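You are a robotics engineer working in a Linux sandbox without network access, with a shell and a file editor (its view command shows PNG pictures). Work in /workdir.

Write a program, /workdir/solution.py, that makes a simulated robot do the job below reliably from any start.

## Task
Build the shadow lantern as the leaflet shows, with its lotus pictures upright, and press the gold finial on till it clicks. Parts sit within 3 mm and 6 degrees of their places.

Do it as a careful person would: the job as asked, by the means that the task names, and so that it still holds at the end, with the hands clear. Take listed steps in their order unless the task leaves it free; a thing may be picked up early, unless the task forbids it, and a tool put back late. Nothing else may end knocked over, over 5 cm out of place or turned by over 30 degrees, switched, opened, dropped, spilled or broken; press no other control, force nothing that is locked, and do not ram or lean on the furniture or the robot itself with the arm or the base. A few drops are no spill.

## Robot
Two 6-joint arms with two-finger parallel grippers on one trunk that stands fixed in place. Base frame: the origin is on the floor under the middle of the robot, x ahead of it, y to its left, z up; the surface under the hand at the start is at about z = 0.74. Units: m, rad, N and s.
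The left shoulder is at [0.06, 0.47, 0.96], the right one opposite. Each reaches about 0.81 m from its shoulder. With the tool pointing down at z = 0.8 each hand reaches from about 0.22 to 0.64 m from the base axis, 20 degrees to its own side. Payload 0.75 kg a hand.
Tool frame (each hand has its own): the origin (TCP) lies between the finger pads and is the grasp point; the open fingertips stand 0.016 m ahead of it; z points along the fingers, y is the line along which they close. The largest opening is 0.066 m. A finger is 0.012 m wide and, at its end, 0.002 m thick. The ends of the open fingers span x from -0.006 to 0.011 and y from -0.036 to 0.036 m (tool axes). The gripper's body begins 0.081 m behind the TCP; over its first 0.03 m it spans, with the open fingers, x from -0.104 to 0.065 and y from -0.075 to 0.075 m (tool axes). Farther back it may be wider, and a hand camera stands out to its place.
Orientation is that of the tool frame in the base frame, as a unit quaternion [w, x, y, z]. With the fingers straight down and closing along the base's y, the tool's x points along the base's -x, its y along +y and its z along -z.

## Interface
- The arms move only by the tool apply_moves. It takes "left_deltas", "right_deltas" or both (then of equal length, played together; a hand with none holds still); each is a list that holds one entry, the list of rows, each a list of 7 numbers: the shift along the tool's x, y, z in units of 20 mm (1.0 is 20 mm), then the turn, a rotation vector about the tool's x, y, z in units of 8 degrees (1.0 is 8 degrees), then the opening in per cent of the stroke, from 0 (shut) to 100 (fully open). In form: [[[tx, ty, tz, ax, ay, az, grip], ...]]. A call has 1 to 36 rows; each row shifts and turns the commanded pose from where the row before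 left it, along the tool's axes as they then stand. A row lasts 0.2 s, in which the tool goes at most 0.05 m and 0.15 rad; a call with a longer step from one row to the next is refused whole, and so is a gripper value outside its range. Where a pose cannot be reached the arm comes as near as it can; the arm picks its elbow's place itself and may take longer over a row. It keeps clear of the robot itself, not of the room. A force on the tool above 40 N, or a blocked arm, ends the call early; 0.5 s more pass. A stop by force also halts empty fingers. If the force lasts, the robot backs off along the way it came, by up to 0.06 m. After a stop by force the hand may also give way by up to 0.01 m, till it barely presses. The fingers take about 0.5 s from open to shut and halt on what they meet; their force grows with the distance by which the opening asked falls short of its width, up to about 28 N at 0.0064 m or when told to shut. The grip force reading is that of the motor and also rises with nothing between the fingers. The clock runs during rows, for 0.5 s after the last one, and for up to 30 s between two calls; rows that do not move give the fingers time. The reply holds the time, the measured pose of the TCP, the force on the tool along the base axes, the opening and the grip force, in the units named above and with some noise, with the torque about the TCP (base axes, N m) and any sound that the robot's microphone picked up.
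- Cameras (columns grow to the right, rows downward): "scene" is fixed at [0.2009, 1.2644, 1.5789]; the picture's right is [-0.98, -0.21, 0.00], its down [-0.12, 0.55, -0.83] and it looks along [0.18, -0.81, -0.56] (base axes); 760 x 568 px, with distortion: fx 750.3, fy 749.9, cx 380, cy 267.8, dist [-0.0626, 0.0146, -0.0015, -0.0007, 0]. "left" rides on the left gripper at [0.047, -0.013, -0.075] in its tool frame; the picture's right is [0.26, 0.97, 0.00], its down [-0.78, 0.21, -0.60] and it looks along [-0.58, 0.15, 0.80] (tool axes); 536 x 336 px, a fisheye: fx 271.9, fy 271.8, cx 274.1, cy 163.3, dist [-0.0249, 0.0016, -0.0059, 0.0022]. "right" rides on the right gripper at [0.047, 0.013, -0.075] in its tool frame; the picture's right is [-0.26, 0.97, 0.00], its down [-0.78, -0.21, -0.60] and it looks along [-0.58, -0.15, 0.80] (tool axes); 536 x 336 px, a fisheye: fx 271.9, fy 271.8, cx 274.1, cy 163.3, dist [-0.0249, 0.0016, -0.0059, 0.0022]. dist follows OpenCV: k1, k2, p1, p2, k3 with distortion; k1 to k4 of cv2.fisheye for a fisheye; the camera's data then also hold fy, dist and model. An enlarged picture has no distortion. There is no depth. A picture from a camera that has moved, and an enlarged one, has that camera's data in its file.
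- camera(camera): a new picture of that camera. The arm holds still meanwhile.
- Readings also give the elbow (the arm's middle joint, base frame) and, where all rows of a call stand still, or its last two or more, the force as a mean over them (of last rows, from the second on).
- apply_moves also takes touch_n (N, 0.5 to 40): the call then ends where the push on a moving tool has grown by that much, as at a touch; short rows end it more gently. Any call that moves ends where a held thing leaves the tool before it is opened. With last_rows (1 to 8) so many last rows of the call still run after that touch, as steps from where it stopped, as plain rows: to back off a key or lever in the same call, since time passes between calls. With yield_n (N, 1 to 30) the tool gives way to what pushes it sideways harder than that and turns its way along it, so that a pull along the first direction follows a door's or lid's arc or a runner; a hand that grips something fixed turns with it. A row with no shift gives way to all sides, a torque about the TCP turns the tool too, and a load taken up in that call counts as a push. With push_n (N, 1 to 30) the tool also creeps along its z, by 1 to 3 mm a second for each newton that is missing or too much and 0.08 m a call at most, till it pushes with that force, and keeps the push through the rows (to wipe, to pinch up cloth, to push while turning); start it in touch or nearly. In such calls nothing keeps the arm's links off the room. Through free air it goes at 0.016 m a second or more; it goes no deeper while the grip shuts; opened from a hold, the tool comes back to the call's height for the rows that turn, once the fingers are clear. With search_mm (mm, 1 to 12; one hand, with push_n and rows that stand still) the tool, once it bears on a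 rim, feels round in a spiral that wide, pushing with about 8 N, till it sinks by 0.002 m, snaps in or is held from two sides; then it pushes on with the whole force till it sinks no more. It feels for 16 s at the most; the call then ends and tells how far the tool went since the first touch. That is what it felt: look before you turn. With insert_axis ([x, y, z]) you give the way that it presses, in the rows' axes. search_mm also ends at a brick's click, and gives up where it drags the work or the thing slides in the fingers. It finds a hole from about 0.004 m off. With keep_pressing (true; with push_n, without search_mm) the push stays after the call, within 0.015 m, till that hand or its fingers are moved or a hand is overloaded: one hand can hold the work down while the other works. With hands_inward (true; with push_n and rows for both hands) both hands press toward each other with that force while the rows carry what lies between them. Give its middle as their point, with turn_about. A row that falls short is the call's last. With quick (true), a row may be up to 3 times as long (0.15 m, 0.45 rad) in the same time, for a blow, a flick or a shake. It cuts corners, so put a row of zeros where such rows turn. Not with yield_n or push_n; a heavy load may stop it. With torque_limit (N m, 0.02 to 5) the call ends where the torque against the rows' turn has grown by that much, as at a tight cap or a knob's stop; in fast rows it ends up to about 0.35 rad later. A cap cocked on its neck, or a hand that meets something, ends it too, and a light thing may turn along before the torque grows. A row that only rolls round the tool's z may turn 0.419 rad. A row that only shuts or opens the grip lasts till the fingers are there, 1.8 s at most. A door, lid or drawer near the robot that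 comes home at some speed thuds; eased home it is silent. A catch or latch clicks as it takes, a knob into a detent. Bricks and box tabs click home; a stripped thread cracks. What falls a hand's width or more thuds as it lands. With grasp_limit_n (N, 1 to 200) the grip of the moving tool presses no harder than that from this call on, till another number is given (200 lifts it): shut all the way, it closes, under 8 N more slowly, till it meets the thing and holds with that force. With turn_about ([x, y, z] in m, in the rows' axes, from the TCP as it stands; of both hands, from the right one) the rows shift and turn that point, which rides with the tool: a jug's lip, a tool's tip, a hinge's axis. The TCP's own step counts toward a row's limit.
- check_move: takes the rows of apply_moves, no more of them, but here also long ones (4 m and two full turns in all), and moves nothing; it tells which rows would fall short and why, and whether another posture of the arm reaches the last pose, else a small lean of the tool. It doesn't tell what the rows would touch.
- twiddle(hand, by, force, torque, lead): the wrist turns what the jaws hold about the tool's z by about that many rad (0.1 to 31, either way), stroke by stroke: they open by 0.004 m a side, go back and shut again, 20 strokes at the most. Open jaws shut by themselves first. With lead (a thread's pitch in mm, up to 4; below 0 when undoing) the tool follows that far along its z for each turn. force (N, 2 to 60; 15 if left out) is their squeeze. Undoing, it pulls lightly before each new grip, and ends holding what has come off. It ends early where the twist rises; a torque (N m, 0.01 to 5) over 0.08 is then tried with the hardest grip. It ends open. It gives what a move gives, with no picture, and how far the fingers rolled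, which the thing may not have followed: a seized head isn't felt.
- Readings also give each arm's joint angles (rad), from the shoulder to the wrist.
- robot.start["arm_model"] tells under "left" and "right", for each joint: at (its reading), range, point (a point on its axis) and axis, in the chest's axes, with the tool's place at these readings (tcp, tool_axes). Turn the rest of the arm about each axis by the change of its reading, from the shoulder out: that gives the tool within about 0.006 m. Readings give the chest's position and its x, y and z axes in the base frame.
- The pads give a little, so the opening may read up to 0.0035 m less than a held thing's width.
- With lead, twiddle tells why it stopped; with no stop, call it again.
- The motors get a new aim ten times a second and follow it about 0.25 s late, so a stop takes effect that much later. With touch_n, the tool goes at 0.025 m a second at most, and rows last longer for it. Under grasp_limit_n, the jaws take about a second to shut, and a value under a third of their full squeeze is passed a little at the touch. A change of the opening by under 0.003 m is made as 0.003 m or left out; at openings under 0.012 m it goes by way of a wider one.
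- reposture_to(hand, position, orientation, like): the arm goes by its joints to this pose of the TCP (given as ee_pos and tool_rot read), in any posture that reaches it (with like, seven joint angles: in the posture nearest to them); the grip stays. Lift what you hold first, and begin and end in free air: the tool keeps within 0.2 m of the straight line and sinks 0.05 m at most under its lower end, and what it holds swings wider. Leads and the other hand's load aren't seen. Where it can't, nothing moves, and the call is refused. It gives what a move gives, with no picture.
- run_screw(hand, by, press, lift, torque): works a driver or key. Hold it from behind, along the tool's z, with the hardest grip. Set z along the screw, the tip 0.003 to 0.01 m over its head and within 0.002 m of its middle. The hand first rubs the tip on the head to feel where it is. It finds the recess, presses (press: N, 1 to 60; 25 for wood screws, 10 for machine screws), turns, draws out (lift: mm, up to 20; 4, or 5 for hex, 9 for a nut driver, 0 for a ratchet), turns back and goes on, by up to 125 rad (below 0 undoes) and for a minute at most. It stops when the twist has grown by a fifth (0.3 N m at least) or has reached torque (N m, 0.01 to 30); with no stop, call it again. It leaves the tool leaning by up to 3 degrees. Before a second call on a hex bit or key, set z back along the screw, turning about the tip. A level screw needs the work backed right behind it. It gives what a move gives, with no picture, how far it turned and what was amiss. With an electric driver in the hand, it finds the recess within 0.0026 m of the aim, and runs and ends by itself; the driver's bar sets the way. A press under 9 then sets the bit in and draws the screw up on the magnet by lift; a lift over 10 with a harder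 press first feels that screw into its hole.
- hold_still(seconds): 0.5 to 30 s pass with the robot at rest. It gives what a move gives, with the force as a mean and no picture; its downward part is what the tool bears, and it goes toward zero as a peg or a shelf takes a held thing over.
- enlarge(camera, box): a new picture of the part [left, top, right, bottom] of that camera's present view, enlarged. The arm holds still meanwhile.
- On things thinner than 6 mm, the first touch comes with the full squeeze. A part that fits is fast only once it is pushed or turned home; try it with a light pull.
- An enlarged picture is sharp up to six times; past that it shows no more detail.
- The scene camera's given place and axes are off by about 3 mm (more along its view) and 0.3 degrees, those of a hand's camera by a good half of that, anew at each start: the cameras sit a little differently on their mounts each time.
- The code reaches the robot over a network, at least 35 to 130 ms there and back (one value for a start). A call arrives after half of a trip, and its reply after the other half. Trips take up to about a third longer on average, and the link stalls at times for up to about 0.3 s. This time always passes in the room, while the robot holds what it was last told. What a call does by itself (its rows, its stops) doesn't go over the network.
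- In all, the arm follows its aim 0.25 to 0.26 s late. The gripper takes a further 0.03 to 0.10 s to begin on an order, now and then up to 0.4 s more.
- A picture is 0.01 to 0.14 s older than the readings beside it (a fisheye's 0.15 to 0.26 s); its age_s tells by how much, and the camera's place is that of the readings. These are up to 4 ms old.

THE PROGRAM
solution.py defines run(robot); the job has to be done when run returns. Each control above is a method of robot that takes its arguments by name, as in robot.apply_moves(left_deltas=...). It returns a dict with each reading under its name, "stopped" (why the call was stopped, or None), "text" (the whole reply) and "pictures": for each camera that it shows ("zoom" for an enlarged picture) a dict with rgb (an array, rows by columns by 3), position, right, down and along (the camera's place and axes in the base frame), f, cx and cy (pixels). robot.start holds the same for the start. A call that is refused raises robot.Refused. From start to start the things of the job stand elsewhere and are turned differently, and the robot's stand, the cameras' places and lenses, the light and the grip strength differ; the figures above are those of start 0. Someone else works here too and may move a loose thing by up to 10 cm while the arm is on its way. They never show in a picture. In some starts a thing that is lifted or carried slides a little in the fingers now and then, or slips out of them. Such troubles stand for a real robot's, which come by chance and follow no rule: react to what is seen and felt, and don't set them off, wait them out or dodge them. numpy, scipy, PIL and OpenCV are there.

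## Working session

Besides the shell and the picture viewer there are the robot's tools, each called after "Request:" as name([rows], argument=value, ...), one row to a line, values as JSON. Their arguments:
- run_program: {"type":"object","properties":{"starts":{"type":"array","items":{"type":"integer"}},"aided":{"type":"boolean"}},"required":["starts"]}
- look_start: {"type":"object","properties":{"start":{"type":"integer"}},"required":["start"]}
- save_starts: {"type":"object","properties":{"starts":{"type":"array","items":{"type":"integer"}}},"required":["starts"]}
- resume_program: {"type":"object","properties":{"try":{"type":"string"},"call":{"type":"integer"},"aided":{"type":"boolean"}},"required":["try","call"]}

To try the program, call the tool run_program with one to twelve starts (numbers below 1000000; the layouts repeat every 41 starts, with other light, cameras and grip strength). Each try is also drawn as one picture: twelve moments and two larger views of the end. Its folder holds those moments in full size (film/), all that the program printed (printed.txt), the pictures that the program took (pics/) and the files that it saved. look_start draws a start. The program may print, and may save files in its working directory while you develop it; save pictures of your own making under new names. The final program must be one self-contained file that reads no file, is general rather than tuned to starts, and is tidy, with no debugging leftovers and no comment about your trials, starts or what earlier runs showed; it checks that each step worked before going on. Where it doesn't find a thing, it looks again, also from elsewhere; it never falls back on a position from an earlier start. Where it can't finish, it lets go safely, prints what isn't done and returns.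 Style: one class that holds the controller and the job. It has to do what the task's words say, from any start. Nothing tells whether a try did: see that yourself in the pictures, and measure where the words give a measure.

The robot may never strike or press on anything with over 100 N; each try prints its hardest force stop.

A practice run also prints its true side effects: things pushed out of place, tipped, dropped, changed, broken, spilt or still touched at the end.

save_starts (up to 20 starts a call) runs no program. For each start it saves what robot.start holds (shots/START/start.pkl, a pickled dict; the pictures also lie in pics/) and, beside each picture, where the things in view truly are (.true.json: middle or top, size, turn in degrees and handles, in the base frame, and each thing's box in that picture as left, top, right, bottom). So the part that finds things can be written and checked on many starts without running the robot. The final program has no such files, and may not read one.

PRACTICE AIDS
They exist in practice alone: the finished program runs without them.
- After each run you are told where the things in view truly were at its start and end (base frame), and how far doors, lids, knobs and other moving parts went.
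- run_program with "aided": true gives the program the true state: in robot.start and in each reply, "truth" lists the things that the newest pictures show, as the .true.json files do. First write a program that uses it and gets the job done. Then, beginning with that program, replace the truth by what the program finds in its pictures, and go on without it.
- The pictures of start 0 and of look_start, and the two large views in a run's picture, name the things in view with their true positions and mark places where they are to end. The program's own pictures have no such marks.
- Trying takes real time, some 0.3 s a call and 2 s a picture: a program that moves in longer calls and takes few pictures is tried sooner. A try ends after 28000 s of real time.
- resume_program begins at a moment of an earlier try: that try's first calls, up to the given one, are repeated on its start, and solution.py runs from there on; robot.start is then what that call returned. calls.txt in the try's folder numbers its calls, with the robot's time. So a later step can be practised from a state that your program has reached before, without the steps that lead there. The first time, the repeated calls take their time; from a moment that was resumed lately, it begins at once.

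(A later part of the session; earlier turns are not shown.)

```bash
cd /workdir; cat src/f_plan.py src/g_job.py
```

```text
    # Planning. Costs are infinite where a thing cannot be done.

    def hold_costs(self, arm, part, pose, tools, mouth=0.0, extra=()):
        """The cost of holding a part that is at a pose with the tool at each of some poses, reached from above.
        Poses like those of attempts that have just failed cost more."""
        flat = tools.reshape(-1, 4, 4)
        lifts = np.outer([0, 0.1, 0.4, 1], headroom(flat, part.shape, pose, mouth))
        postures = solve(arm, shift(z=lifts) @ flat)
        costs = strain(postures).max(0) + np.ptp(postures[..., 3], axis=0) ** 2 + 0.4 * (1 + flat[:, Z, Z])
        costs += 5 * np.abs(flat[:, Z, Y])
        costs[costs > 8] = np.inf
        usable = np.isfinite(costs)
        _, fore, tool = links(arm, postures[:, usable].reshape(-1, 6))
        thickness = span(part.kind, inverse(pose) @ flat[0])
        hand, obstacles = gripper(thickness, opening(thickness, 3)), [*self.obstacles(part), *extra]
        gaps = np.minimum(clearance(hand, tool, obstacles, 0.012), clearance(FOREARM, fore, obstacles) - 0.015)
        gaps = np.minimum(gaps.reshape(4, -1).min(0), leeway(arm, hand, postures[0, usable]) + 2 * MM)
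        costs[usable] += np.where(gaps > MM, 3 * ramp(gaps, 0.012, 0) ** 3, np.inf)
        for attempt in self.attempts:
            costs += 1.5 * ramp(length(difference(flat, attempt) * [10, 10, 10, 1, 1, 1]), 0.6, 0.2)
        return costs.reshape(tools.shape[:-2])

    def widest(self, arm, part, tool):
        """The opening that leaves the most slack round a part without coming too near to anything else."""
        widths = [opening(span(part.kind, inverse(world(part)) @ tool), slack) for slack in (8, 7, 6, 5, 4, 3)]
        gaps = [min(clearance(fingers(width, width), tool[None], self.obstacles(part), 3 * MM),
                    leeway(arm, fingers(width, width), solve(arm, tool[None]))) for width in widths]
        return widths[np.argmax(np.round(gaps, 4))]

    def seating(self, arm, part, holds, seat):
        """For each hold, the least cost of putting the part on a seat, and the pose of the tool as it lets go."""
        drops = shift(z=np.array(part.kind.drops) * MM)
        tools = ((drops @ world(seat))[:, None] @ part.kind.turns).reshape(-1, 1, 4, 4) @ holds
        costs = self.hold_costs(arm, part, world(seat), tools, seat.mouth)
        costs += 0.4 * np.arange(len(drops)).repeat(len(part.kind.turns))[:, None]
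        return costs.min(0), tools[costs.argmin(0), range(len(holds))]

    def via_hand(self, giver, part, holds, costs, seat):
        """The best way to pass a part to the other hand in the air."""
        taker, kind = self.other(giver), part.kind
        ends = np.tile(self.seating(taker, part, kind.grasps, seat)[0], len(kind.turns))
        takes = (kind.turns[:, None] @ kind.grasps).reshape(-1, 4, 4)[np.isfinite(ends)]
        backs = shift(z=np.array([0, -0.025, -0.05]))
        approaches = takes @ backs[:, None]
        taking = strain(solve(taker, MEETINGS[:, None, None] @ approaches)).max(1) + ends[np.isfinite(ends)]
        obstacles = LOOSE_THINGS + self.obstacles(part)
        taking[clearance(part.shape, MEETINGS, obstacles) < 0.025] = np.inf
        hand, ways = gripper(kind.thickness, opening(kind.thickness, 8)), []
        for k in [k for k in np.argsort(costs)[:25] if np.isfinite(costs[k]) and len(takes)]:
            gaps = clearance(hand, approaches.reshape(-1, 4, 4), [body("giver", hand, holds[k])]).reshape(3, -1).min(0)
            giving = strain(solve(giver, MEETINGS[:, None] @ holds[k] @ backs)).max(1)
            totals = costs[k] + giving[:, None] + taking + np.where(gaps > 0.01, -30 * gaps, np.inf)
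            ways += [(totals[m].min(), k, m, totals[m].argmin()) for m in np.argsort(totals.min(1))[:10]]
        for cost, k, m, t in [way for way in sorted(ways)[:60] if np.isfinite(way[0])]:
            _, fore, tool = links(giver, solve(giver, MEETINGS[[m]] @ holds[k]))
            _, other_fore, other_tool = links(taker, solve(taker, MEETINGS[[m]] @ takes[t]))
            gaps = [clearance(hand, tool, obstacles + [body("taker", FOREARM, other_fore[0])]),
                    clearance(hand, other_tool, obstacles + [body("giver", FOREARM, fore[0])]),
                    clearance(FOREARM, np.vstack([fore, other_fore]), obstacles)]
            if np.hstack(gaps).min() > 0.025:
                return Record(cost=cost + 2, arm=giver, hold=k, seat=None, tool=tool[0], take=takes[t])
        return Record(cost=np.inf)

    def free_spots(self, part):
        """Poses in which a part can stand or lie on a flat, free piece of the table or of a board."""
        rotations = stances((0, 90)) if part.shape.radius < 0.03 else stances([0])
        poses = np.array([resting(part.shape, rotation, x, y, self.floor)
                          for x, y in product(np.arange(0.26, 0.56, 0.04), np.arange(-0.3, 0.42, 0.04))
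                          if np.ptp(self.floor(around([x, y, 0], part.shape.radius))) == 0
                          for rotation in rotations])
        others = [thing for thing in self.things if thing is not part and thing.shape is not BOARD]
        return poses[clearance(part.shape, poses, others, 0.04) > 0.035]

    def via_table(self, giver, part, holds, costs, seat):
        """The best way to put a part down on the table and take it anew."""
        kind, spots = part.kind, self.free_spots(part)
        later = [] if seat.ready else [body("lantern", LANTERN, self.base.pose)]

        def rough(arm, grasps, costs):
            usable = np.isfinite(costs)
            tools = spots[:, None, None] @ (kind.turns[::2, None] @ grasps[usable])
            slopes = np.where(tools[..., Z, Z] < -0.6, 1 + tools[..., Z, Z], np.inf)
            return (strain(solve(arm, tools)) + slopes + costs[usable]).min((1, 2), initial=np.inf)

        ends = [(arm, self.seating(arm, part, kind.grasps, seat)[0]) for arm in self.arms]
        guesses = rough(giver, holds, costs) + np.min([rough(arm, kind.grasps, end) for arm, end in ends], axis=0)
        guesses += 3 * ramp(clearance(part.shape, spots, later, 0.12), 0.12, 0.05)
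        ways = [Record(cost=np.inf)]
        while len(ways) < 9 and np.isfinite(guesses).any():
            spot = spots[guesses.argmin()]
            guesses[(length((spots - spot)[:, :3, 3]) < 0.06) & (length((spots - spot)[:, :3, Z]) < 0.7)] = np.inf
            stand = Record(name="stand", pose=spot, parent=None, mouth=0.0)
            firsts, tools = self.seating(giver, part, holds, stand)
            retakes = spot @ kind.turns[:, None] @ kind.grasps
            second = min((self.hold_costs(arm, part, spot, retakes, 0, later) + end).min() for arm, end in ends)
            k = (costs + firsts).argmin()
            ways.append(Record(cost=costs[k] + firsts[k] + second + 2, arm=giver, hold=k, seat=stand, tool=tools[k]))
        return min(ways, key=lambda way: way.cost)

    def plan(self, part, seat, starts):
        """The best way to a seat from some starts, each an arm with holds on the part and their costs."""
        ways = [Record(cost=np.inf)]
        for arm, holds, costs in starts if seat.ready else ():
            ends, tools = self.seating(arm, part, holds, seat)
            k = (costs + ends).argmin()
            ways.append(Record(cost=costs[k] + ends[k], arm=arm, hold=k, seat=seat, tool=tools[k]))
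        if min(way.cost for way in ways) > 4.5:
            relay = self.via_hand if part.kind.slender else self.via_table
            ways += [relay(arm, part, holds, costs, seat) for arm, holds, costs in starts if np.isfinite(costs).any()]
        best = min(ways, key=lambda way: way.cost)
        if not np.isfinite(best.cost):
            raise RuntimeError(f"there is no way to bring the {part.name} to its place")
        return best

    def way_out(self, part):
        """How far a part has to rise to be clear of all that stands close round it."""
        rises = np.arange(0, 0.15, 0.01)
        gaps = clearance(part.shape, shift(z=rises) @ world(part), self.obstacles(part))
        return rises[gaps < 4 * MM].max(initial=0)

    def pick_options(self, part, extra=()):
        """The holds on a resting part, the poses of the tool for them, and what they cost with each arm."""
        options = []
        for holds in part.kind.grasps, *part.kind.makeshifts:
            tools = (world(part) @ part.kind.turns)[:, None] @ holds
            costs = np.array([self.hold_costs(arm, part, world(part), tools, self.way_out(part), extra)
                              for arm in self.arms])
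            options.insert(0, Record(holds=holds, tools=tools, costs=costs))
            if costs.min() < 2.5:
                break
        return min(options, key=lambda option: option.costs.min())

    def plan_pick(self, part, seat):
        """The arm and the pose of its tool with which to pick up a part."""
        options = self.pick_options(part)
        starts = [(arm, options.holds, costs.min(0)) for arm, costs in zip(self.arms, options.costs)]
        way = self.plan(part, seat, starts)
        return way.arm, options.tools[options.costs[self.arms.index(way.arm), :, way.hold].argmin(), way.hold]

    def will_be_hemmed_in(self, part):
        """Whether the finished lantern would make it much harder to pick up a part."""
        now, later = (self.pick_options(part, extra).costs.min()
                      for extra in ([], [body("lantern", LANTERN, self.base.pose)]))
        return later > max(now + 0.5, 2)

    def is_screened(self, part, board, stretch):
        """Whether a part is hard to get at, but would be easy if a board were nearer by a stretch that is free."""
        now, before = self.pick_options(part).costs.min(), board.pose
        if now < 2.2 or stretch < 0.015:
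            return False
        others = [thing for thing in self.things if not rides_on(thing, board)] + [PLATFORM]
        board.pose = before @ shift(y=-stretch)
        later = self.pick_options(part).costs.min()
        gaps = clearance(BOARD, np.array([before, board.pose]), others, 0.015)
        board.pose = before
        return later < now - 1 and gaps[1] > gaps[0] - 3 * MM

    # Handling the parts.

    def forget(self, part):
        """Notes that a part is no longer where it was thought to be."""
        attach(part, None)
        if part in self.things:
            self.things.remove(part)

    def search(self, part):
        """Finds a lost part: in its rack, near the place where it was last, or anywhere on the table."""
        if part.parent is not None:
            self.relocate(part.parent)
            if self.examine(part, leaning(part.pose), 0.012):
                return
        centre = np.append(middle(part)[:2], TABLE)
        self.keep_out = LOOSE_THINGS + [body("trace", part.shape, world(part))] * (part in self.things)
        self.forget(part)
        arm = self.nearest(centre)
        self.park(self.other(arm))
        views = self.look_round(arm, around(centre, 0.08), around(centre, 0.17), 0.33, (0, 35), 3, [])
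        if not self.find(part, views):
            self.take_stock()
        self.keep_out = LOOSE_THINGS

    def still_there(self, arm, part):
        """A last look at a part from just above it."""
        view = self.snap(arm, outline(part, 0.01))
        return (edge_points(view, part, self.things).telling.sum() < 60
                or self.locate([view], [part], [part.pose], 0.003, spread(0.7, 0.3, 0.3, 0.5)) > 0.25)

    def take_hold(self, arm, part, tool):
        """Comes down on a resting part and grips it; returns the pose of the tool and the free one above it."""
        self.attempts.append(tool)
        hold = inverse(world(part)) @ tool
        top = shift(z=headroom(tool, part.shape, world(part), self.way_out(part))) @ tool
        self.park(self.other(arm))
        self.reach(arm, solve(arm, top))
        self.open_fingers(arm, self.widest(arm, part, tool))
        self.glide(arm, above(tool, clear_of(tool, outline(part)[:, Z].max() + 0.01)), 0.015, pause=3)
        if not self.still_there(arm, part):
            raise RuntimeError(f"the {part.name} has been moved")
        tool = world(part) @ hold
        self.settle(arm, above(tool, clear_of(tool, outline(part)[:, Z].max())), arm.pose)
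        self.glide(arm, above(tool, 0.01), pause=0)
        self.settle(arm, tool, above(tool, 0.01))
        self.grip(arm, part)
        return tool, top

    def pick(self, part, seat):
        """Picks up a resting part by a grasp that suits the rest of its way."""
        arm, tool = self.plan_pick(part, seat)
        tool, top = self.take_hold(arm, part, tool)
        self.glide(arm, shift(z=0.02) @ tool, pause=0)
        self.glide(arm, top, 0.015, pause=0)

    def draw_board(self, panel, stretch):
        """Slides the panel board nearer by a stretch, holding it by one of its panels."""
        board, slot = panel.parent, panel.pose
        if not self.examine(panel, leaning(slot), 0.009):
            raise RuntimeError(f"the {panel.name} is not in its rack")
        options = self.pick_options(panel)
        side, *index = np.unravel_index(options.costs.argmin(), options.costs.shape)
        arm, pull = self.arms[side], shift(*-stretch * board.pose[:3, Y])
        tool, top = self.take_hold(arm, panel, options.tools[tuple(index)])
        try:
            self.glide(arm, shift(*-0.01 * board.pose[:3, Y]) @ pull @ tool, 0.003, pause=3)
            self.glide(arm, pull @ tool, pause=2)
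        finally:
            self.release(arm)
            board.pose, panel.pose, panel.parent = pull @ board.pose, slot, board
        self.glide(arm, pull @ top, 0.015)
        self.relocate(board)

    def make_room(self, part):
        """Draws the panel board a little nearer if its panels bar the way to a part behind them."""
        panels = [panel for panel in self.parts if panel.shape is PANEL and panel.parent not in (None, self.base)]
        if panels and part not in panels and length(middle(part) - middle(panels[0].parent)) < 0.35:
            board = panels[0].parent
            stretch = 0.032 - length((board.pose - board.found)[:3, 3])
            riders = [thing for thing in self.parts if thing.parent is None and thing is not part
                      and outside(BOARD, apply(inverse(board.pose), middle(thing) * [1, 1, 0] + [0, 0, 0.745])) < 0.02]
            for rider in riders:
                attach(rider, board)
            try:
                if self.is_screened(part, board, stretch):
                    self.draw_board(min(panels, key=lambda panel: length(middle(panel) - middle(part))
                                        + 0.05 * self.pick_options(panel).costs.min()), stretch)
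            finally:
                for rider in riders:
                    attach(rider, None)

    def fit_load(self, views, part, carriers, enough):
        """Fits a load, which may have slid in the fingers, and what carries its seat to some views, the last of
        them from the hand that holds it; tells whether they were seen clearly enough."""
        before = [(node, node.pose) for node in [part, *carriers]]
        free = [(part, np.array([3 * MM, MM, 3 * MM, 1.5 * DEGREE, 4 * DEGREE, 1.5 * DEGREE]))]
        for carrier in carriers[:1]:
            free.append((carrier, spread(2, 0.01, 0.001, 1.5) if carrier is self.base else spread(1.5, 0.7, 0.4, 1.5)))
            self.locate(views, carriers, [carrier.pose, *yawed(carrier.pose, -3, 3, 6)], 0.008, free[1][1])
            fit(views[:-1], carriers, [(view, spread(1, 1, 0.2, 0.2)) for view in views[:-1]], self.things)
        for most, radius in (20, 0.012), (100, 0.03):
            pivots = turn(Y, np.array(sorted(range(-most, most + 1, 4), key=abs)) * DEGREE)
            if self.locate(views, [part], pivots @ before[0][1], radius, free[0][1], 4) > 0.6:
                break
        free += [(view, spread(1, 1, 0.2, 0.2)) for view in views[:-1]] + [(views[-1], spread(0.3, 0.3, 0.08, 0.08))]
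        fit(views, [part, *carriers], free, self.things, (2 * MM, 1.2 * MM, 0.8 * MM, 0.8 * MM))
        if all(agreement(views, things, self.things) > enough for things in ([part], carriers) if things):
            return True
        for node, pose in before:
            node.pose = pose
        return False

    def sight_load(self, arm, seat, count, enough=0.45):
        """Looks at the load and its seat with both hands, the free one from so many new sides."""
        part, watcher = arm.load, self.other(arm)
        carriers = [seat.parent] if seat and seat.parent else []
        carriers += [thing for thing in self.things if thing.shape is POST and thing.parent in carriers]
        focus = np.vstack([outline(part), outline(part)[::2]])
        if carriers:
            mouth = apply(shift(z=seat.mouth) @ world(seat), around(np.zeros(3), min(part.shape.radius, 0.055)))
            ground = apply(world(carriers[0]), around(np.array([0, 0, 0.028]), 0.04 + 0.4 * part.shape.radius))
            focus = np.vstack([focus, mouth, mouth, ground])
        frame = np.vstack([focus + 0.012 * side for side in np.vstack([np.eye(3), -np.eye(3)])])
        views = self.look_round(watcher, focus, frame, 0.12 + 0.7 * np.ptp(focus, axis=0).max(), (45, 85), count,
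                                [part, *carriers], arm.pose[:3, Y])
        return self.fit_load([*(views or [self.snap(watcher, frame)]), self.snap(arm, frame)], part, carriers, enough)

    def hand_over(self, giver, way):
        """Passes the load to the other hand in the air."""
        part, taker = giver.load, self.other(giver)
        self.park(taker)
        self.reach(giver, solve(giver, way.tool))
        if not self.sight_load(giver, None, 2):
            raise RuntimeError(f"the {part.name} was not seen clearly")
        self.reach(taker, solve(taker, world(part) @ way.take @ shift(z=-0.05)))
        self.open_fingers(taker, opening(part.kind.thickness, 8))
        self.glide(taker, world(part) @ way.take @ shift(z=-0.012), 0.01, pause=0)
        self.settle(taker, world(part) @ way.take, world(part) @ way.take @ shift(z=-0.012))
        self.grip(taker, part)
        self.release(giver)
        self.glide(giver, giver.pose @ shift(z=-0.05), 0.01, pause=0)
        self.park(giver)

    def place(self, arm, way):
        """Puts the load on a seat and lets go of it. It has to be seen entering the seat; from then on the seat
        guides it, and it is only drawn back if it is felt or seen to stick."""
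        part, seat = arm.load, way.seat
        spot = inverse(world(seat)) @ way.tool @ part.pose
        drop = spot[Z, 3] if seat.parent else 0
        spot[:3, 3] = 0

        def tool(height=0.0):
            return shift(z=height) @ world(seat) @ spot @ inverse(part.pose)

        def looks_right(height, guided, count):
            held, goal = part.pose, shift(z=height) @ world(seat) @ spot
            seen = self.sight_load(arm, seat, count, 0.25)
            miss, part.pose = world(part) - goal, held
            if guided:
                return miss[Z, 3] < 8 * MM
            return seen and length(miss[:2, 3]) < 3.5 * MM and miss[Z, 3] < 4 * MM and length(miss[:, Z]) < 4 * DEGREE

        def goes_down(height, step, guided):
            arrived = self.lower(arm, tool(height), step)
            return self.clicked or arrived and any(looks_right(height, guided, count) for count in (0, 2))

        self.clicked = False
        self.attempts.append(way.tool)
        lift = headroom(tool(), part.shape, world(seat), seat.mouth)
        self.park(self.other(arm))
        self.reach(arm, solve(arm, tool(lift)))
        arm.reserved = solve(arm, tool(np.array([0, lift / 2, lift])))
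        clicks = part.shape is FINIAL and seat.parent
        stages = [(max(drop + bool(clicks) * 4 * MM, seat.mouth - 0.028), 0.006, False)]
        stages += [(drop, 0.012, True)] * (seat.mouth > 0.03)
        for _ in range(5):
            hover = tool(seat.mouth + 0.017)
            self.glide(arm, hover, 0.008)
            if not self.sight_load(arm, seat, 2):
                raise RuntimeError(f"the {part.name} was not seen clearly")
            if length(difference(tool(seat.mouth + 0.017), hover) / spread(6, 6, 4, 4)) < 1:
                foot = apply(part.pose, np.outer([-0.7, 0.7], [part.shape.high[X], 0, 0]))
                self.settle(arm, tool(seat.mouth + 0.005), tool(seat.mouth + 0.017), foot, 2)
                if all(goes_down(*stage) for stage in stages):
                    break
        else:
            raise RuntimeError(f"the {part.name} does not go into its place")
        if clicks:
            self.press(arm, tool())
        top = tool(lift)
        self.release(arm)
        part.pose = world(seat) @ spot
        self.glide(arm, shift(z=0.02) @ forward(arm, arm.wish), pause=0)
        self.glide(arm, top, 0.015, pause=2)
        arm.reserved = []

    def press(self, arm, tool):
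        """Presses the load straight down, harder and harder, till it clicks."""
        goal = solve(arm, tool)
        for force in range(4, 33, 4):
            if not self.clicked:
                self.follow(arm, [goal + yielding(arm, goal, arm.load.pose[:3, 3], np.array([0, 0, -force]))], pause=2)
        self.follow(arm, [goal], pause=2)
        if not self.clicked:
            raise RuntimeError(f"the {arm.load.name} does not click")

    def check_seat(self, part, seat):
        """Looks whether a part sits in its place, from new sides if in doubt, and makes it a piece of the lantern."""
        part.pose, part.parent = seat.pose, seat.parent
        if part not in self.things:
            self.things.append(part)
        frame, centre = outline(part, 0.04), shift(*part.shape.centre)
        poses = shift(z=np.array([0, 5, 10, 15, 24]) * MM) @ seat.pose
        for enough in 0.7, 0.45:
            part.pose = seat.pose
            if enough > 0.5:
                views = [self.snap(arm, frame) for arm in self.arms]
            else:
                arm = self.nearest(middle(part))
                self.park(self.other(arm))
                views = self.look_round(arm, outline(part), frame, 0.17 + part.shape.radius, (25, 70), 3, [part],
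                                        world(part)[:3, Y] if part.shape is PANEL else None)
            fit(views, [seat.parent], [(view, spread(1.5, 1.5, 0.3, 0.3)) for view in views], self.things)
            score = self.locate(views, [part], poses, 0.006, spread(1.5, 2.5, 2, 2), len(poses))
            miss = difference(part.pose @ centre, seat.pose @ centre)
            if score > enough and length(miss[:3]) < 3 * MM and length(miss[3:5]) < 5 * DEGREE:
                part.pose, seat.part = part.pose if part.shape is ROOF else seat.pose, part
                return True
        attach(part, None)
        return False

    def lift_clear(self, arm):
        """Lifts the hand till it is clear of all things."""
        arm.reserved = []
        self.follow(arm, [], pause=3)
        if not arm.load and not arm.grip:
            self.open_fingers(arm, opening(arm.width / MM, 6))
        postures = solve(arm, shift(z=np.arange(0, 0.16, 0.01)) @ forward(arm, arm.wish))
        postures = postures[np.isfinite(strain(postures))]
        if len(postures):
            self.follow(arm, postures[:np.minimum(self.room(arm, postures), 0.02).argmax() + 1])
        if not arm.in_step:
            self.synchronise(arm)

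    def recover(self):
        """After a mishap, lifts both hands clear and looks where the base is."""
        for arm in self.arms:
            self.lift_clear(arm)
        self.relocate(self.base)

    def advance(self, part, seat):
        """Takes a part one step nearer to its seat; tells whether it has arrived."""
        if part.parent not in self.arms:
            over_seat = seat.ready and length((middle(part) - middle(seat))[:2]) < 0.02
            if over_seat and (self.clicked or part.shape is not FINIAL) and self.check_seat(part, seat):
                return True
            if part not in self.things or not self.examine(part, leaning(part.pose), 0.009):
                self.search(part)
            self.make_room(part)
            self.pick(part, seat)
        arm = part.parent
        way = self.plan(part, seat, [(arm, inverse(part.pose)[None], np.zeros(1))])
        if way.seat is None:
            self.hand_over(arm, way)
        else:
            self.place(arm, way)
        return not seat.ready

    def install(self, seat):
        """Brings a part to a seat, going on from the state of things after each mishap."""
        placed = [other.part for other in self.seats]
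        part = min((part for part in self.parts if part.kind is seat.kind and part not in placed),
                   key=lambda part: length(middle(part) - self.nearest(middle(part)).shoulder))
        troubled = False
        for _ in range(12):
            try:
                if troubled:
                    self.recover()
                troubled = False
                if self.advance(part, seat):
                    return
            except RuntimeError as mishap:
                print(f"Trying again, since {mishap}.")
                troubled = True
        raise LookupError(f"the {part.name} could not be put in its place")

    def inspect_posts(self):
        """Makes sure that no post has left its hole while the panels went in."""
        for seat in self.seats:
            if seat.name == "post" and not any(self.check_seat(seat.part, seat) for _ in range(3)):
                seat.part = None
                raise LookupError("a post has left its hole and cannot get back past the panels")

    def build(self):
        """Fills the seats in the leaflet's order; of equal ones, that farthest from the arms comes first."""
        def rank(seat):
            point = world(seat)[:3, 3]
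            return list(KINDS).index(seat.name), -length(point - self.nearest(point).shoulder)

        roof, top = self.seats[-2:]
        for seat in sorted(self.seats, key=rank):
            if seat.name == "post" and self.will_be_hemmed_in(self.parts[-1]):
                self.install(top)
            if seat is roof:
                self.inspect_posts()
            if seat is top and not top.ready:
                top.parent, top.pose, top.ready = roof.part, inverse(roof.pose) @ top.pose, True
            if not seat.part:
                self.install(seat)

    def put_aside(self, arm):
        """Sets the load down on the nearest free spot that the arm can reach."""
        part = arm.load
        for spot in sorted(self.free_spots(part), key=lambda spot: length(spot[:3, 3] - middle(part))):
            costs, tools = self.seating(arm, part, inverse(part.pose)[None], Record(pose=spot, parent=None, mouth=0.0))
            top = shift(z=headroom(tools[0], part.shape, spot)) @ tools[0]
            if np.isfinite(costs[0]) and self.travel(arm, solve(arm, top)):
                self.lower(arm, tools[0], 0.015)
                self.release(arm)
                self.glide(arm, top, 0.015)
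                return

    def withdraw(self):
        """Empties both hands and takes them clear of the work."""
        for arm in self.arms:
            try:
                self.lift_clear(arm)
                if arm.load:
                    self.put_aside(arm)
                self.park(arm)
            except (RuntimeError, self.robot.Refused) as mishap:
                print(f"The {arm.name} hand stays where it is, since {mishap}.")

    def run(self):
        try:
            for arm in self.arms:
                self.synchronise(arm)
            self.calibrate()
            self.take_stock()
            self.build()
        except (LookupError, RuntimeError, self.robot.Refused) as failure:
            print(f"Giving up, since {failure}.")
        self.withdraw()
        missing = [seat.name for seat in self.seats if not seat.part]
        print("Not in place: " + ", ".join(missing) + "." if missing else "The lantern is built.")


def run(robot):
    LanternBuilder(robot).run()
```

```bash
cd /workdir; cat src/d_motion.py
```

```text
class LanternBuilder:
    """Controls both arms and builds the lantern."""

    def __init__(self, robot):
        self.robot = robot
        self.random = np.random.default_rng(0)
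        self.arms = [make_arm(name, robot.start) for name in ("left", "right")]
        self.things = []
        self.keep_out = UNSURVEYED
        self.base = body("base", BASE)
        self.parts = [Record(name=f"{name} {k + 1}", kind=kind, shape=kind.shape, pose=None, parent=None)
                      for (name, kind), count in zip(KINDS.items(), (2, 1, 4, 4, 1, 1)) for k in range(count)]
        self.seats = [*[make_seat("tea light", self.base, x, 0, 7.5, 0, 20) for x in (-27, 27)],
                      make_seat("drum", self.base, 0, 0, 66, 0, 52),
                      *[make_seat("post", self.base, x, y, 7.5, 0, 20) for x, y in CORNERS],
                      *[make_seat("panel", self.base, 0, y, 27.3, 0, 135) for y in (-55, 55)],
                      *[make_seat("panel", self.base, x, 0, 27.3, 90, 135) for x in (-55, 55)],
                      make_seat("roof", self.base, 0, 0, 147.5, 0, 15),
                      make_seat("finial", self.base, 0, 0, 191.5, 0, 9)]
        self.seats[-1].ready = False
        self.clicked = False
        self.attempts = []
        self.note(robot.start)

    # Moving the arms.

    def note(self, reply):
        """Takes over the readings of a reply."""
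        for arm in self.arms:
            arm.reading = make_pose(reply[arm.name + "_ee_pos"], reply[arm.name + "_tool_rot"])
            arm.angles = reply[arm.name + "_joint angles"]
            arm.width = reply[arm.name + "_width"]
            arm.push = reply[arm.name + "_contact_force"][Z]
            arm.joints = solve(arm.given, arm.reading) + arm.offsets
            arm.pose = forward(arm, arm.joints)
        for sound in re.findall(r"\b(snap|click|pop)\b", reply.get("text", "")):
            self.clicked = sound != "pop" and self.seats[-1].ready
        self.reply = reply

    def other(self, arm):
        return self.arms[arm is self.arms[0]]

    def nearest(self, point):
        return min(self.arms, key=lambda arm: length(arm.shoulder - point))

    def bodies(self, arm, joints=None):
        width = round(arm.width / MM)
        shapes = UPPER_ARM, FOREARM, gripper(width, width)
        poses = links(arm, arm.joints if joints is None else joints)
        return [body(arm.name, shape, pose) for shape, pose in zip(shapes, poses)]

    def obstacles(self, *ignored):
        return FURNITURE + [thing for thing in self.things if not any(rides_on(thing, x) for x in ignored)]

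    def room(self, arm, postures):
        """For each posture, the distance of the arm and its load from everything else."""
        upper, fore, tool = links(arm, postures)
        other = self.other(arm)
        other_arm = [link for joints in [other.joints, *other.reserved] for link in self.bodies(other, joints)]
        obstacles = self.keep_out + self.obstacles(arm) + other_arm
        hand = self.bodies(arm)[2].shape
        gaps = [clearance(hand, tool, obstacles), clearance(FOREARM, fore, obstacles),
                clearance(UPPER_ARM, upper, other_arm), leeway(arm, hand, postures) + 0.01]
        if arm.load:
            gaps.append(clearance(arm.load.shape, tool @ arm.load.pose, obstacles))
        return np.min(gaps, axis=0)

    def synchronise(self, arm):
        """Gives the arm an absolute command near its present pose, so that relative rows start from a known one."""
        position = np.round(arm.reading[:3, 3] + [0, 0, 0.01], 3).tolist()
        orientation = self.reply[arm.name + "_tool_rot"]
        try:
            self.note(self.robot.reposture_to(hand=arm.name, position=position, orientation=orientation,
                                              like=arm.angles))
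            arm.command, arm.in_step = make_pose(position, orientation), True
        except self.robot.Refused:
            arm.command, arm.in_step = arm.reading, False
        arm.aim, arm.wish = solve(arm.given, arm.command), arm.joints

    def play(self, arm, tools, **options):
        """Commands a row for each pose of the tool, and watches that the arm follows and no load is lost."""
        rows = [row_to(arm, tool) for tool in tools]
        self.note(self.robot.apply_moves(**{arm.name + "_deltas": [rows]}, **options))
        miss, trouble = difference(arm.reading, arm.command), self.reply["stopped"]
        if length(miss[:3]) > 0.06 or length(miss[3:]) > 0.15 or "out of reach" in self.reply["text"]:
            trouble = trouble or "it has not followed its command"
        for hand in self.arms:
            if hand.load and hand.width < hand.load.kind.thickness * MM / 2:
                trouble = f"the {hand.load.name} has slipped out"
                self.forget(hand.load)
                hand.load = None
        if trouble:
            self.synchronise(arm)
            raise RuntimeError(f"the {arm.name} arm was halted: {trouble}")

    def follow(self, arm, path, pause=1, **options):
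        """Leads the arm through postures, aiming ahead of each joint by the lag that friction and weight cause."""
        aims = [arm.aim]
        for joints in path:
            arm.rising = np.where(np.abs(joints - arm.wish) > 1e-4, joints > arm.wish, arm.rising)
            arm.wish = joints
            aim = joints - arm.offsets - sag(joints) + np.choose(arm.rising, arm.lag + [-FRICTION, FRICTION])
            count = int(rows_needed(forward(arm, np.array([aims[-1], aim])))[0]) + 1
            aims.extend(np.linspace(aims[-1], aim, count + 1)[1:])
        arm.aim = aims[-1]
        tools = forward(arm.given, np.array(aims[1:] + [arm.aim] * pause))
        for first in range(0, len(tools), 36):
            self.play(arm, tools[first:first + 36], **options)

    def route(self, arm, goal, margin):
        """The stops of a free way to a posture, or None."""
        ends = np.array([arm.wish, goal])
        tools = forward(arm, ends)
        end_gaps = self.room(arm, ends)
        lifted = solve(arm, shift(z=np.array([[0.03], [0.07], [0.12], [0.18]])) @ tools).reshape(-1, 6)
        share = self.random.choice([0, 0.5, 1], (60, 1))
        raised = ends[0] + share * (goal - ends[0]) + self.random.normal([0, -0.35, 0.1, 0, 0, 0], 0.25, (60, 6))
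        stops = np.vstack([lifted, raised, HOME])
        stops = np.vstack([ends, stops[np.isfinite(strain(stops))]])

        def free(postures):
            away = length(forward(arm, postures)[:, None, :3, 3] - tools[:, :3, 3])
            return self.room(arm, postures) >= np.minimum(margin, (0.8 * end_gaps - MM + 0.08 * away).min(1))

        if free(between(*ends)).all():
            return [goal]
        stops = stops[free(stops)]
        costs = length((stops[:, None] - stops) * [1, 1, 1, 0.4, 0.4, 0.2]) + 0.2
        costs[0, 1] = 0
        cleared = set()
        for _ in range(80):
            before = dijkstra(costs, indices=0, return_predecessors=True)[1]
            if before[1] < 0:
                break
            chain = [1]
            while chain[0]:
                chain.insert(0, before[chain[0]])
            for leg in zip(chain, chain[1:]):
                if leg not in cleared and not free(between(*stops[list(leg)])).all():
                    costs[leg] = 0
                    break
                cleared.add(leg)
            else:
                return list(stops[chain[1:]])
        return None

    def travel(self, arm, goal, pause=0):
        """Takes the arm to a posture on a free way; tells whether there was one."""
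        stops = self.route(arm, goal, 0.02) or self.route(arm, goal, 0.01)
        if stops:
            arm.lag[:] = 0
            self.follow(arm, np.vstack([paced(arm, *leg) for leg in zip([arm.wish] + stops, stops)]), pause)
        return bool(stops)

    def reach(self, arm, joints):
        if not self.travel(arm, joints):
            raise RuntimeError(f"the {arm.name} arm has no free way")

    def park(self, arm):
        if np.abs(arm.wish - HOME).max() > 0.1:
            self.reach(arm, HOME)

    def glide(self, arm, tool, step=0.005, pause=1):
        """Moves the tool in a straight line."""
        start = forward(arm, arm.wish)
        change = difference(tool, start)
        count = int(max(length(change[:3]), 0.15 * length(change[3:])) / step) + 1
        path = [nudged(start, change * (k + 1) / count) for k in range(count)]
        self.follow(arm, solve(arm, np.array(path)), pause)

    def learn(self, arm, gain):
        """Corrects the lag of the joints, for the way each last turned, by a share of their present miss."""
        arm.lag[arm.rising, range(6)] += gain * (arm.wish - arm.joints)
        arm.lag = np.clip(arm.lag, -0.035, 0.035)

    def settle(self, arm, tool, start, points=np.zeros(3), least=1):
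        """Strokes the tool from start to a pose at least so many times, till some points of it arrive on target."""
        goal = solve(arm, tool)
        back = solve(arm, start) - goal
        back = np.copysign(np.maximum(np.abs(back), 0.6 * FRICTION), back)
        for stroke in range(12):
            self.follow(arm, goal + np.outer([1, 1, 0.75, 0.5, 0.25, 0], back), pause=3)
            misses = apply(arm.pose, points) - apply(tool, points)
            if arm.pose[Z, 3] > tool[Z, 3] + 5 * MM and (arm.push > 7 or stroke > 3):
                raise RuntimeError(f"the {arm.name} hand has met something")
            self.learn(arm, max(1 / (1.3 + stroke), 0.2))
            if stroke + 1 >= least and length(misses * [1, 1, 0.4]).max() < max(1.1, 0.5 + 0.12 * stroke) * MM:
                return
        raise RuntimeError(f"the {arm.name} hand does not come to rest on its target")

    def wiggle(self, arm):
        """Presses the foot of the load gently to all sides, so that it slides off a chamfer."""
        forces = np.vstack([0.6 * turns(8)[[*range(8), 0], :3, X], np.zeros(3)])
        self.follow(arm, arm.wish + yielding(arm, arm.wish, arm.load.pose[:3, 3], forces), pause=3)

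    def lower(self, arm, tool, step):
        """Lowers the tool to a pose step by step, wiggling where the load is held up; tells whether it got there."""
        free, wiggles = arm.push, 0
        for _ in range(40):
            height, held_up = arm.pose[Z, 3] - tool[Z, 3], arm.push > free + 3
            if height < (3 if held_up else 1.5) * MM or (held_up and wiggles):
                break
            if held_up:
                self.wiggle(arm)
            else:
                self.learn(arm, 0.4 * (not wiggles))
                self.glide(arm, shift(z=max(height - step, -MM)) @ tool, 0.004, pause=3)
            wiggles = int(held_up)
        return height < 3 * MM

    def open_fingers(self, arm, width):
        """Sets the fingers to a width in millimetres."""
        arm.grip = 100 * width / OPEN
        for _ in range(4):
            if abs(arm.width / MM - width) > 2.5:
                self.follow(arm, [], pause=2)

    def grip(self, arm, part):
        """Shuts the fingers on a part and makes it the arm's load."""
        arm.grip = 0
        for _ in range(4):
            before = arm.width
            self.follow(arm, [], pause=2, grasp_limit_n=part.kind.squeeze)
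            if abs(arm.width - before) < 0.7 * MM:
                break
        thickness = span(part.kind, inverse(world(part)) @ arm.pose)
        if not thickness / 2 < arm.width / MM < thickness + 3:
            self.open_fingers(arm, opening(thickness, 8))
            raise RuntimeError(f"the {arm.name} hand missed the {part.name}")
        attach(part, arm)
        arm.load, self.attempts = part, []

    def release(self, arm):
        part, arm.load, self.attempts = arm.load, None, []
        if part.parent is arm:
            attach(part, None)
        self.open_fingers(arm, self.widest(arm, part, arm.pose))

    # Looking.

    def enlarge(self, arm, left, top, size):
        picture = self.robot.enlarge(camera=arm.name, box=[left, top, left + size, top + size])["pictures"]["zoom"]
        width = round(arm.width / MM)
        blockers = [body("fingers", fingers(width, width), arm.pose), PLATFORM, *self.bodies(self.other(arm))]
        hands = {hand.name: hand.pose for hand in self.arms}
        return make_view(arm.name, picture, arm.gains, arm.pose @ arm.mount, blockers, hands)

    def snap(self, arm, points):
        """An enlarged picture of the part of the hand camera's view that holds the points."""
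        frame = np.array(arm.lens["rgb"].shape[1::-1])
        pixels = np.clip(lens_pixels(arm, arm.pose @ arm.mount, points), 0, frame)
        size = int(np.clip(np.ptp(pixels, axis=0).max(), frame[0] / 6, frame[1]))
        left, top = np.clip((pixels.min(0) + pixels.max(0) - size) / 2, 0, frame - size).astype(int).tolist()
        return self.enlarge(arm, left, top, size)

    def panorama(self, arm):
        """Enlarged pictures of the band of the hand camera's view that lies beyond the fingers."""
        size, middle = round(0.72 * arm.lens["f"]), round(arm.lens["cx"])
        return [self.enlarge(arm, left, 0, size) for left in (middle + size // 16 - size, middle - size // 16)]

    def vantage(self, arm, points, distance, slopes, merit=None, ignored=()):
        """Takes the hand camera where it sees the points from about a distance, at a slope from the vertical within
        a range of degrees; merit rates the candidate cameras and postures. Tells whether it got there."""
        if not arm.load:
            self.open_fingers(arm, OPEN)
        limits = np.array([(-180, 180), slopes, (-180, 180), (-22, -6)]) * DEGREE
        bearings, tilts, rolls, dips = self.random.uniform(*limits.T, (6000, 4)).T
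        ranges = self.random.uniform(1, 1.4, len(dips))
        cameras = (shift(*points.mean(0)) @ turn(Z, bearings) @ turn(Y, np.pi - tilts) @ shift(z=-distance * ranges)
                   @ turn(Z, rolls) @ turn(X, dips))
        postures = solve(arm, cameras @ inverse(arm.mount))
        costs = 0.3 * strain(postures) + 2 * ranges + 0.25 * length(postures - arm.wish)
        usable = np.isfinite(costs)
        if not usable.any():
            return False
        cameras, postures, costs = cameras[usable], postures[usable], costs[usable]
        costs += 6 * cut_off(arm, cameras, points).mean(1) - (merit(cameras, postures) if merit else 0)
        best = []
        for batch in np.array_split(np.argsort(costs), len(costs) // 150 + 1):
            if len(best) < 60:
                best.extend(batch[self.room(arm, postures[batch]) > 0.025])
        best = np.array(best[:60], int)
        blockers = [thing for thing in self.things if thing not in ignored] + self.bodies(self.other(arm))
        costs[best] += [6 * hidden(cameras[k, :3, 3], points, blockers).mean() for k in best]
        return any(self.travel(arm, postures[k], pause=2) for k in best[np.argsort(costs[best])][:4])

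    def look_round(self, arm, focus, frame, distance, slopes, count, ignored, facing=None):
        """Pictures of the frame points from different sides, taken where the focus points are in plain view and
        a plane with the normal facing is not seen edge on."""
        views, earlier = [], []

        def merit(cameras, postures):
            slants = 1 if facing is None else np.abs(directions(cameras[:, :3, 3], focus.mean(0))[:, 0] @ facing)
            return novelty(arm, focus.mean(0), earlier, cameras, postures) + 2 * ramp(slants, 0.15, 0.6)

        for _ in range(count):
            if self.vantage(arm, focus, distance, slopes, merit, ignored):
                earlier.append(arm.joints)
                views.append(self.snap(arm, frame))
        return views

    def locate(self, views, things, poses, radius, slack, tries=2):
        """Seeks the first of the things within a radius of some poses and fits it; returns how well the views agree.
        A held thing is sought in the plane of the pads, any other on the level and at the heights of its slack."""
        step = max(radius / 10, 1.5 * MM)
        shifts = disc(radius, step)
        if things[0].parent in self.arms:
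            shifts = shifts[:, [X, Z, Y]]
        else:
            levels = int(slack[Z] / (2 * step))
            shifts = np.vstack([shifts + [0, 0, 2 * step * level] for level in range(-levels, levels + 1)])
        scene = self.things + [thing for thing in things if thing not in self.things]
        found, results = seek(views, things, scene, poses, shifts, max(step, 2.5 * MM)), []
        starts = [(poses[0], 1.5 * MM, 0.1)] + [(pose, 2.5 * step + MM, 0) for pose in found[:tries]]
        for things[0].pose, reach, bonus in starts:
            copies = [Record(**vars(view)) for view in views]
            free = [(things[0], slack)] + [(view, spread(0.7, 0.7, 0.15, 0.15)) for view in copies if len(views) > 1]
            fit(copies, things, free, scene, np.geomspace(reach, 0.8 * MM, 5))
            results.append((agreement(copies, things, scene), bonus, things[0].pose))
        score, _, things[0].pose = max(results, key=lambda result: result[0] + result[1])
        return score

    def examine(self, part, poses, radius):
        """Looks closely at the place where a resting part should be, from more sides if in doubt, and fits it;
        tells whether it is there."""
        part.pose, views = poses[0], []
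        arm = self.nearest(middle(part))
        self.park(self.other(arm))
        for enough in 0.65, 0.5:
            focus, frame = (outline(part) + middle(part)) / 2, outline(part, radius + 0.005)
            views += self.look_round(arm, focus, frame, 0.15 + part.shape.radius, (10, 55), 2, [part])
            score = self.locate(views, [part], poses, radius, spread(8, 10, 10, 10), 8)
            if score > enough:
                return True
            part.pose = poses[0]
            if score < 0.25:
                break
        return False
```

```bash
cd /workdir; cat src/e_survey.py; cat runs/052_start831/printed.txt | head -80
```

```text
    # Calibration and survey.

    def sight_base(self, view, doubt):
        """The pose of the base in a view whose own pose is in doubt by so many metres, or None."""
        trial, results = body("trial", BASE), []
        if self.base in self.things:
            guesses = [yawed(self.base.pose, -12, 12, 6) if doubt > 0.02 else [self.base.pose]]
        else:
            spots = patches([view], RED, 0.027, 0.13, [], 3)
            guesses = [yawed(shift(x, y, TABLE), first, first + 84, 6) for x, y, _ in spots for first in (-45, -135)]
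        known, self.things = self.things, []
        for poses in guesses:
            score = self.locate([view], [trial], poses, doubt, spread(30, 30, 5, 5), 3)
            results.append((score, inverse(view.pose) @ trial.pose))
        self.things = known
        score, seen = max(results, key=lambda result: result[0], default=(0, None))
        return seen if score > 0.55 else None

    def adjust(self, sightings):
        """Finds the arms' errors and the pose of the base that best explain all sightings of the base; tells whether
        they do."""
        start = self.base.pose
        own_priors = [np.full(6, 0.04), spread(2, 2, 0.2, 0.2), spread(2, 2, 0.3, 0.01)]
        priors = np.concatenate([spread(200, 0.01, 0.001, 30), *own_priors, *own_priors])

        def misses(values):
            result = [values / priors]
            for arm, errors in zip(self.arms, values[6:].reshape(2, -1)):
                true = corrected(arm, errors)
                for joints, seen in sightings[arm.name]:
                    base = forward(true, joints + true.offsets) @ true.mount @ seen
                    result.append(difference(base, nudged(start, values[:6])) / spread(0.4, 0.4, 0.12, 0.12))
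            return np.concatenate(result)

        rough = least_squares(misses, 0 * priors, x_scale=priors).x
        values = least_squares(misses, rough, x_scale=priors, loss="soft_l1", f_scale=2).x
        self.base.pose = nudged(start, values[:6])
        for arm, errors in zip(self.arms, values[6:].reshape(2, -1)):
            arm.wish = arm.wish + errors[:6] - arm.offsets
            vars(arm).update(vars(corrected(arm, errors)))
        self.note(self.reply)
        return np.abs(misses(values)).max() < 8

    def gather_sightings(self, arm, sightings, count):
        """Looks at the base from new postures till the arm has so many sightings; tells whether they all agree."""
        own, earlier, misses = sightings[arm.name], [], 0
        while len(own) < count:
            found = self.base in self.things
            doubt = 0.06 if len(own) < 2 else 0.03 if len(own) < 4 else 0.012
            centre = self.base.pose[:3, 3] + [0, 0, 0.02] if found else np.array([0.45, 0.07, TABLE])
            points = around(centre, 0.1 + doubt if found else 0.25)
            distance, slopes = (0.27, (0, 55)) if own else (0.36, (0, 35))
            self.vantage(arm, points, distance, slopes, partial(novelty, arm, centre, earlier))
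            earlier.append(arm.joints)
            view = self.snap(arm, points)
            seen = self.sight_base(view, doubt)
            misses = misses + 1 if seen is None else 0
            if misses == 4:
                return False
            if seen is not None:
                if not found:
                    guess = view.pose @ seen
                    self.base.pose = shift(*guess[:2, 3], TABLE) @ turn(Z, np.arctan2(guess[Y, X], guess[X, X]))
                    self.things.append(self.base)
                own.append((arm.joints - arm.offsets, seen))
                if not self.adjust(sightings):
                    return False
        return True

    def calibrate(self):
        """Learns from the base where the tools and cameras truly are. The first arm looks once more at the end, so
        that it shows if the base was moved in between."""
        left, right = self.arms
        for _ in range(4):
            self.things, sightings = [], {arm.name: [] for arm in self.arms}
            self.adjust(sightings)
            for arm, count in (left, 8), (right, 9), (left, 9):
                self.park(self.other(arm))
                if not self.gather_sightings(arm, sightings, count):
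                    break
            else:
                return
        raise LookupError("the lantern base was not found")

    def overview(self):
        """Pictures of the whole table, each part of it from several sides."""
        views = []
        for arm in self.arms:
            self.park(self.other(arm))
            side = np.sign(arm.shoulder[Y])
            cells = np.array(list(product(np.arange(0.2, 0.7, 0.04), 0.06 + side * np.arange(0, 0.57, 0.04), [TABLE])))
            earlier = []

            def gain(cameras):
                rays = directions(cameras[:, :3, 3], cells)
                worth = in_band(arm, cameras, cells) * ramp(rays[..., Z], 0.55, 0.8)
                for seen, old_rays in earlier:
                    worth *= 1 - seen * (1 - 0.4 * ramp(length(rays - old_rays), 0, 0.5))
                return worth

            for x, y in (0.33, 0.4), (0.55, 0.4), (0.55, 0.18), (0.33, 0.18), (0.44, 0.3):
                centre = np.array([[x, 0.06 + side * y, TABLE]])
                if self.vantage(arm, centre, 0.36, (0, 40), lambda cameras, _: 25 * gain(cameras).mean(1)):
                    camera = arm.pose @ arm.mount
                    earlier.append((in_band(arm, camera, cells), directions(camera[:3, 3], cells)))
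                    views += self.panorama(arm)
        return views

    def floor(self, points):
        """The height of the table, board or base under each of the points."""
        level = points * [1, 1, 0] + [0, 0, TABLE + 0.005]
        heights = np.full(len(points), TABLE)
        for thing in self.things:
            if thing.shape is BOARD or thing.shape is BASE:
                top = TABLE + (0.01 if thing.shape is BOARD else 0.027)
                heights[outside(thing.shape, apply(inverse(thing.pose), level)) < 0] = top
        return heights

    def spots(self, views, cue, count):
        return patches(views, *cue, [thing for thing in self.things if thing.shape is not BOARD], count)

    def find(self, part, views):
        """Examines the spots where the views suggest a loose part; takes it into the scene if it is there."""
        spots = [(rank, x, y, cue[2]) for cue in part.kind.cues
                 for rank, (x, y, _) in enumerate(self.spots(views, cue, 3))]
        for _, x, y, size in sorted(spots, key=lambda spot: spot[0]):
            poses = [resting(part.shape, stance, x, y, self.floor) for stance in part.kind.stances]
            if self.examine(part, poses, 0.012 + size / 5):
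                self.things.append(part)
                return True
        return False

    def find_board(self, views, kind, rack_shape, slots):
        """Looks for the board whose rack holds the parts of a kind."""
        board = body(kind + " board", BOARD)
        parts = [part for part in self.parts if part.kind is KINDS[kind]]
        group = [board, body(kind + " rack", rack_shape, parent=board), *parts]
        for part, slot in zip(parts, slots):
            part.pose, part.parent = shift(*np.array([*slot, 10]) * MM), board
        results = []
        for x, y, _ in self.spots(views, (WOOD, 0.01, 0.24), 3):
            board.pose = shift(x, y, TABLE) @ turn(Z, -np.pi / 2)
            if self.floor(board.pose[None, :3, 3])[0] == TABLE:
                near = showing(views, board, self.things, 8)
                score = self.locate(near, group, yawed(board.pose, -20, 20, 4), 0.07, spread(10, 2, 0.2, 3), 1)
                results.append((score, board.pose))
        score, board.pose = max(results, key=lambda result: result[0], default=(0, None))
        if score > 0.45:
            board.found = board.pose
            self.things += group

    def find_leaflet(self, views):
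        leaflet = body("leaflet", LEAFLET, shift(0.7, self.base.pose[Y, 3], TABLE) @ turn(Z, -np.pi / 2))
        near = showing(views, leaflet, self.things, 8)
        self.locate(near, [leaflet], yawed(leaflet.pose, -24, 24, 6), 0.16, spread(20, 2, 0.3, 5))
        score = self.locate(near, [leaflet], [leaflet.pose], 0.03, spread(10, 2, 0.5, 3))
        if score > 0.3:
            self.things.append(leaflet)

    def relocate(self, thing):
        """Finds the base or a board anew, with what stands in it, in case it has been moved."""
        arm = min(self.arms, key=lambda arm: (arm.load is not None, length(arm.shoulder - middle(thing))))
        group = [thing] + [other for other in self.things if other.parent is thing]
        before, frame = thing.pose, around(middle(thing), thing.shape.radius + 0.1)
        self.park(self.other(arm))
        for _ in range(2):
            views = self.look_round(arm, around(middle(thing), 0.1), frame, 0.36, (0, 50), 2, group)
            self.locate(views, group, [before, *yawed(before, -30, 30, 5)], 0.11, spread(20, 0.01, 0.001, 5))
            if self.locate(views, group, [thing.pose], 0.02, spread(5, 0.01, 0.001, 3)) > 0.45:
                return
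            thing.pose = before

    def take_stock(self):
        """Finds the leaflet, the boards and all parts, looking at the table from new sides while some are missing."""
        views = []
        for _ in range(4):
            views = self.overview() + views[:20]
            known = [thing.name for thing in self.things]
            if "leaflet" not in known:
                self.find_leaflet(views)
            for kind, rack, slots in ("post", POST_RACK, POST_SLOTS), ("panel", PANEL_RACK, PANEL_SLOTS):
                if kind + " board" not in known:
                    self.find_board(views, kind, rack, slots)
            if sum(thing.shape is BOARD or thing.shape is LEAFLET for thing in self.things) == 3:
                self.keep_out = LOOSE_THINGS
                missing = [part for part in self.parts if part not in self.things]
                if all([self.find(part, views) for part in sorted(missing, key=lambda part: -part.shape.radius)]):
                    return
        raise LookupError("not everything was found on the table")
Trying again, since the right arm was halted: stopped in row 12 (right hand): the held thing left the tool; the commanded pose is now the measured one.
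Trying again, since the left arm was halted: the drum 1 has slipped out.
Trying again, since the drum 1 does not go into its place.
Trying again, since the drum 1 does not go into its place.
Trying again, since the drum 1 does not go into its place.
Trying again, since the drum 1 does not go into its place.
Trying again, since the drum 1 does not go into its place.
Trying again, since the drum 1 does not go into its place.
Trying again, since the drum 1 does not go into its place.
Trying again, since the drum 1 does not go into its place.
Trying again, since the drum 1 does not go into its place.
Trying again, since the drum 1 does not go into its place.
Giving up, since the drum 1 could not be put in its place.
Not in place: drum, post, post, post, post, panel, panel, panel, panel, roof, finial.
```

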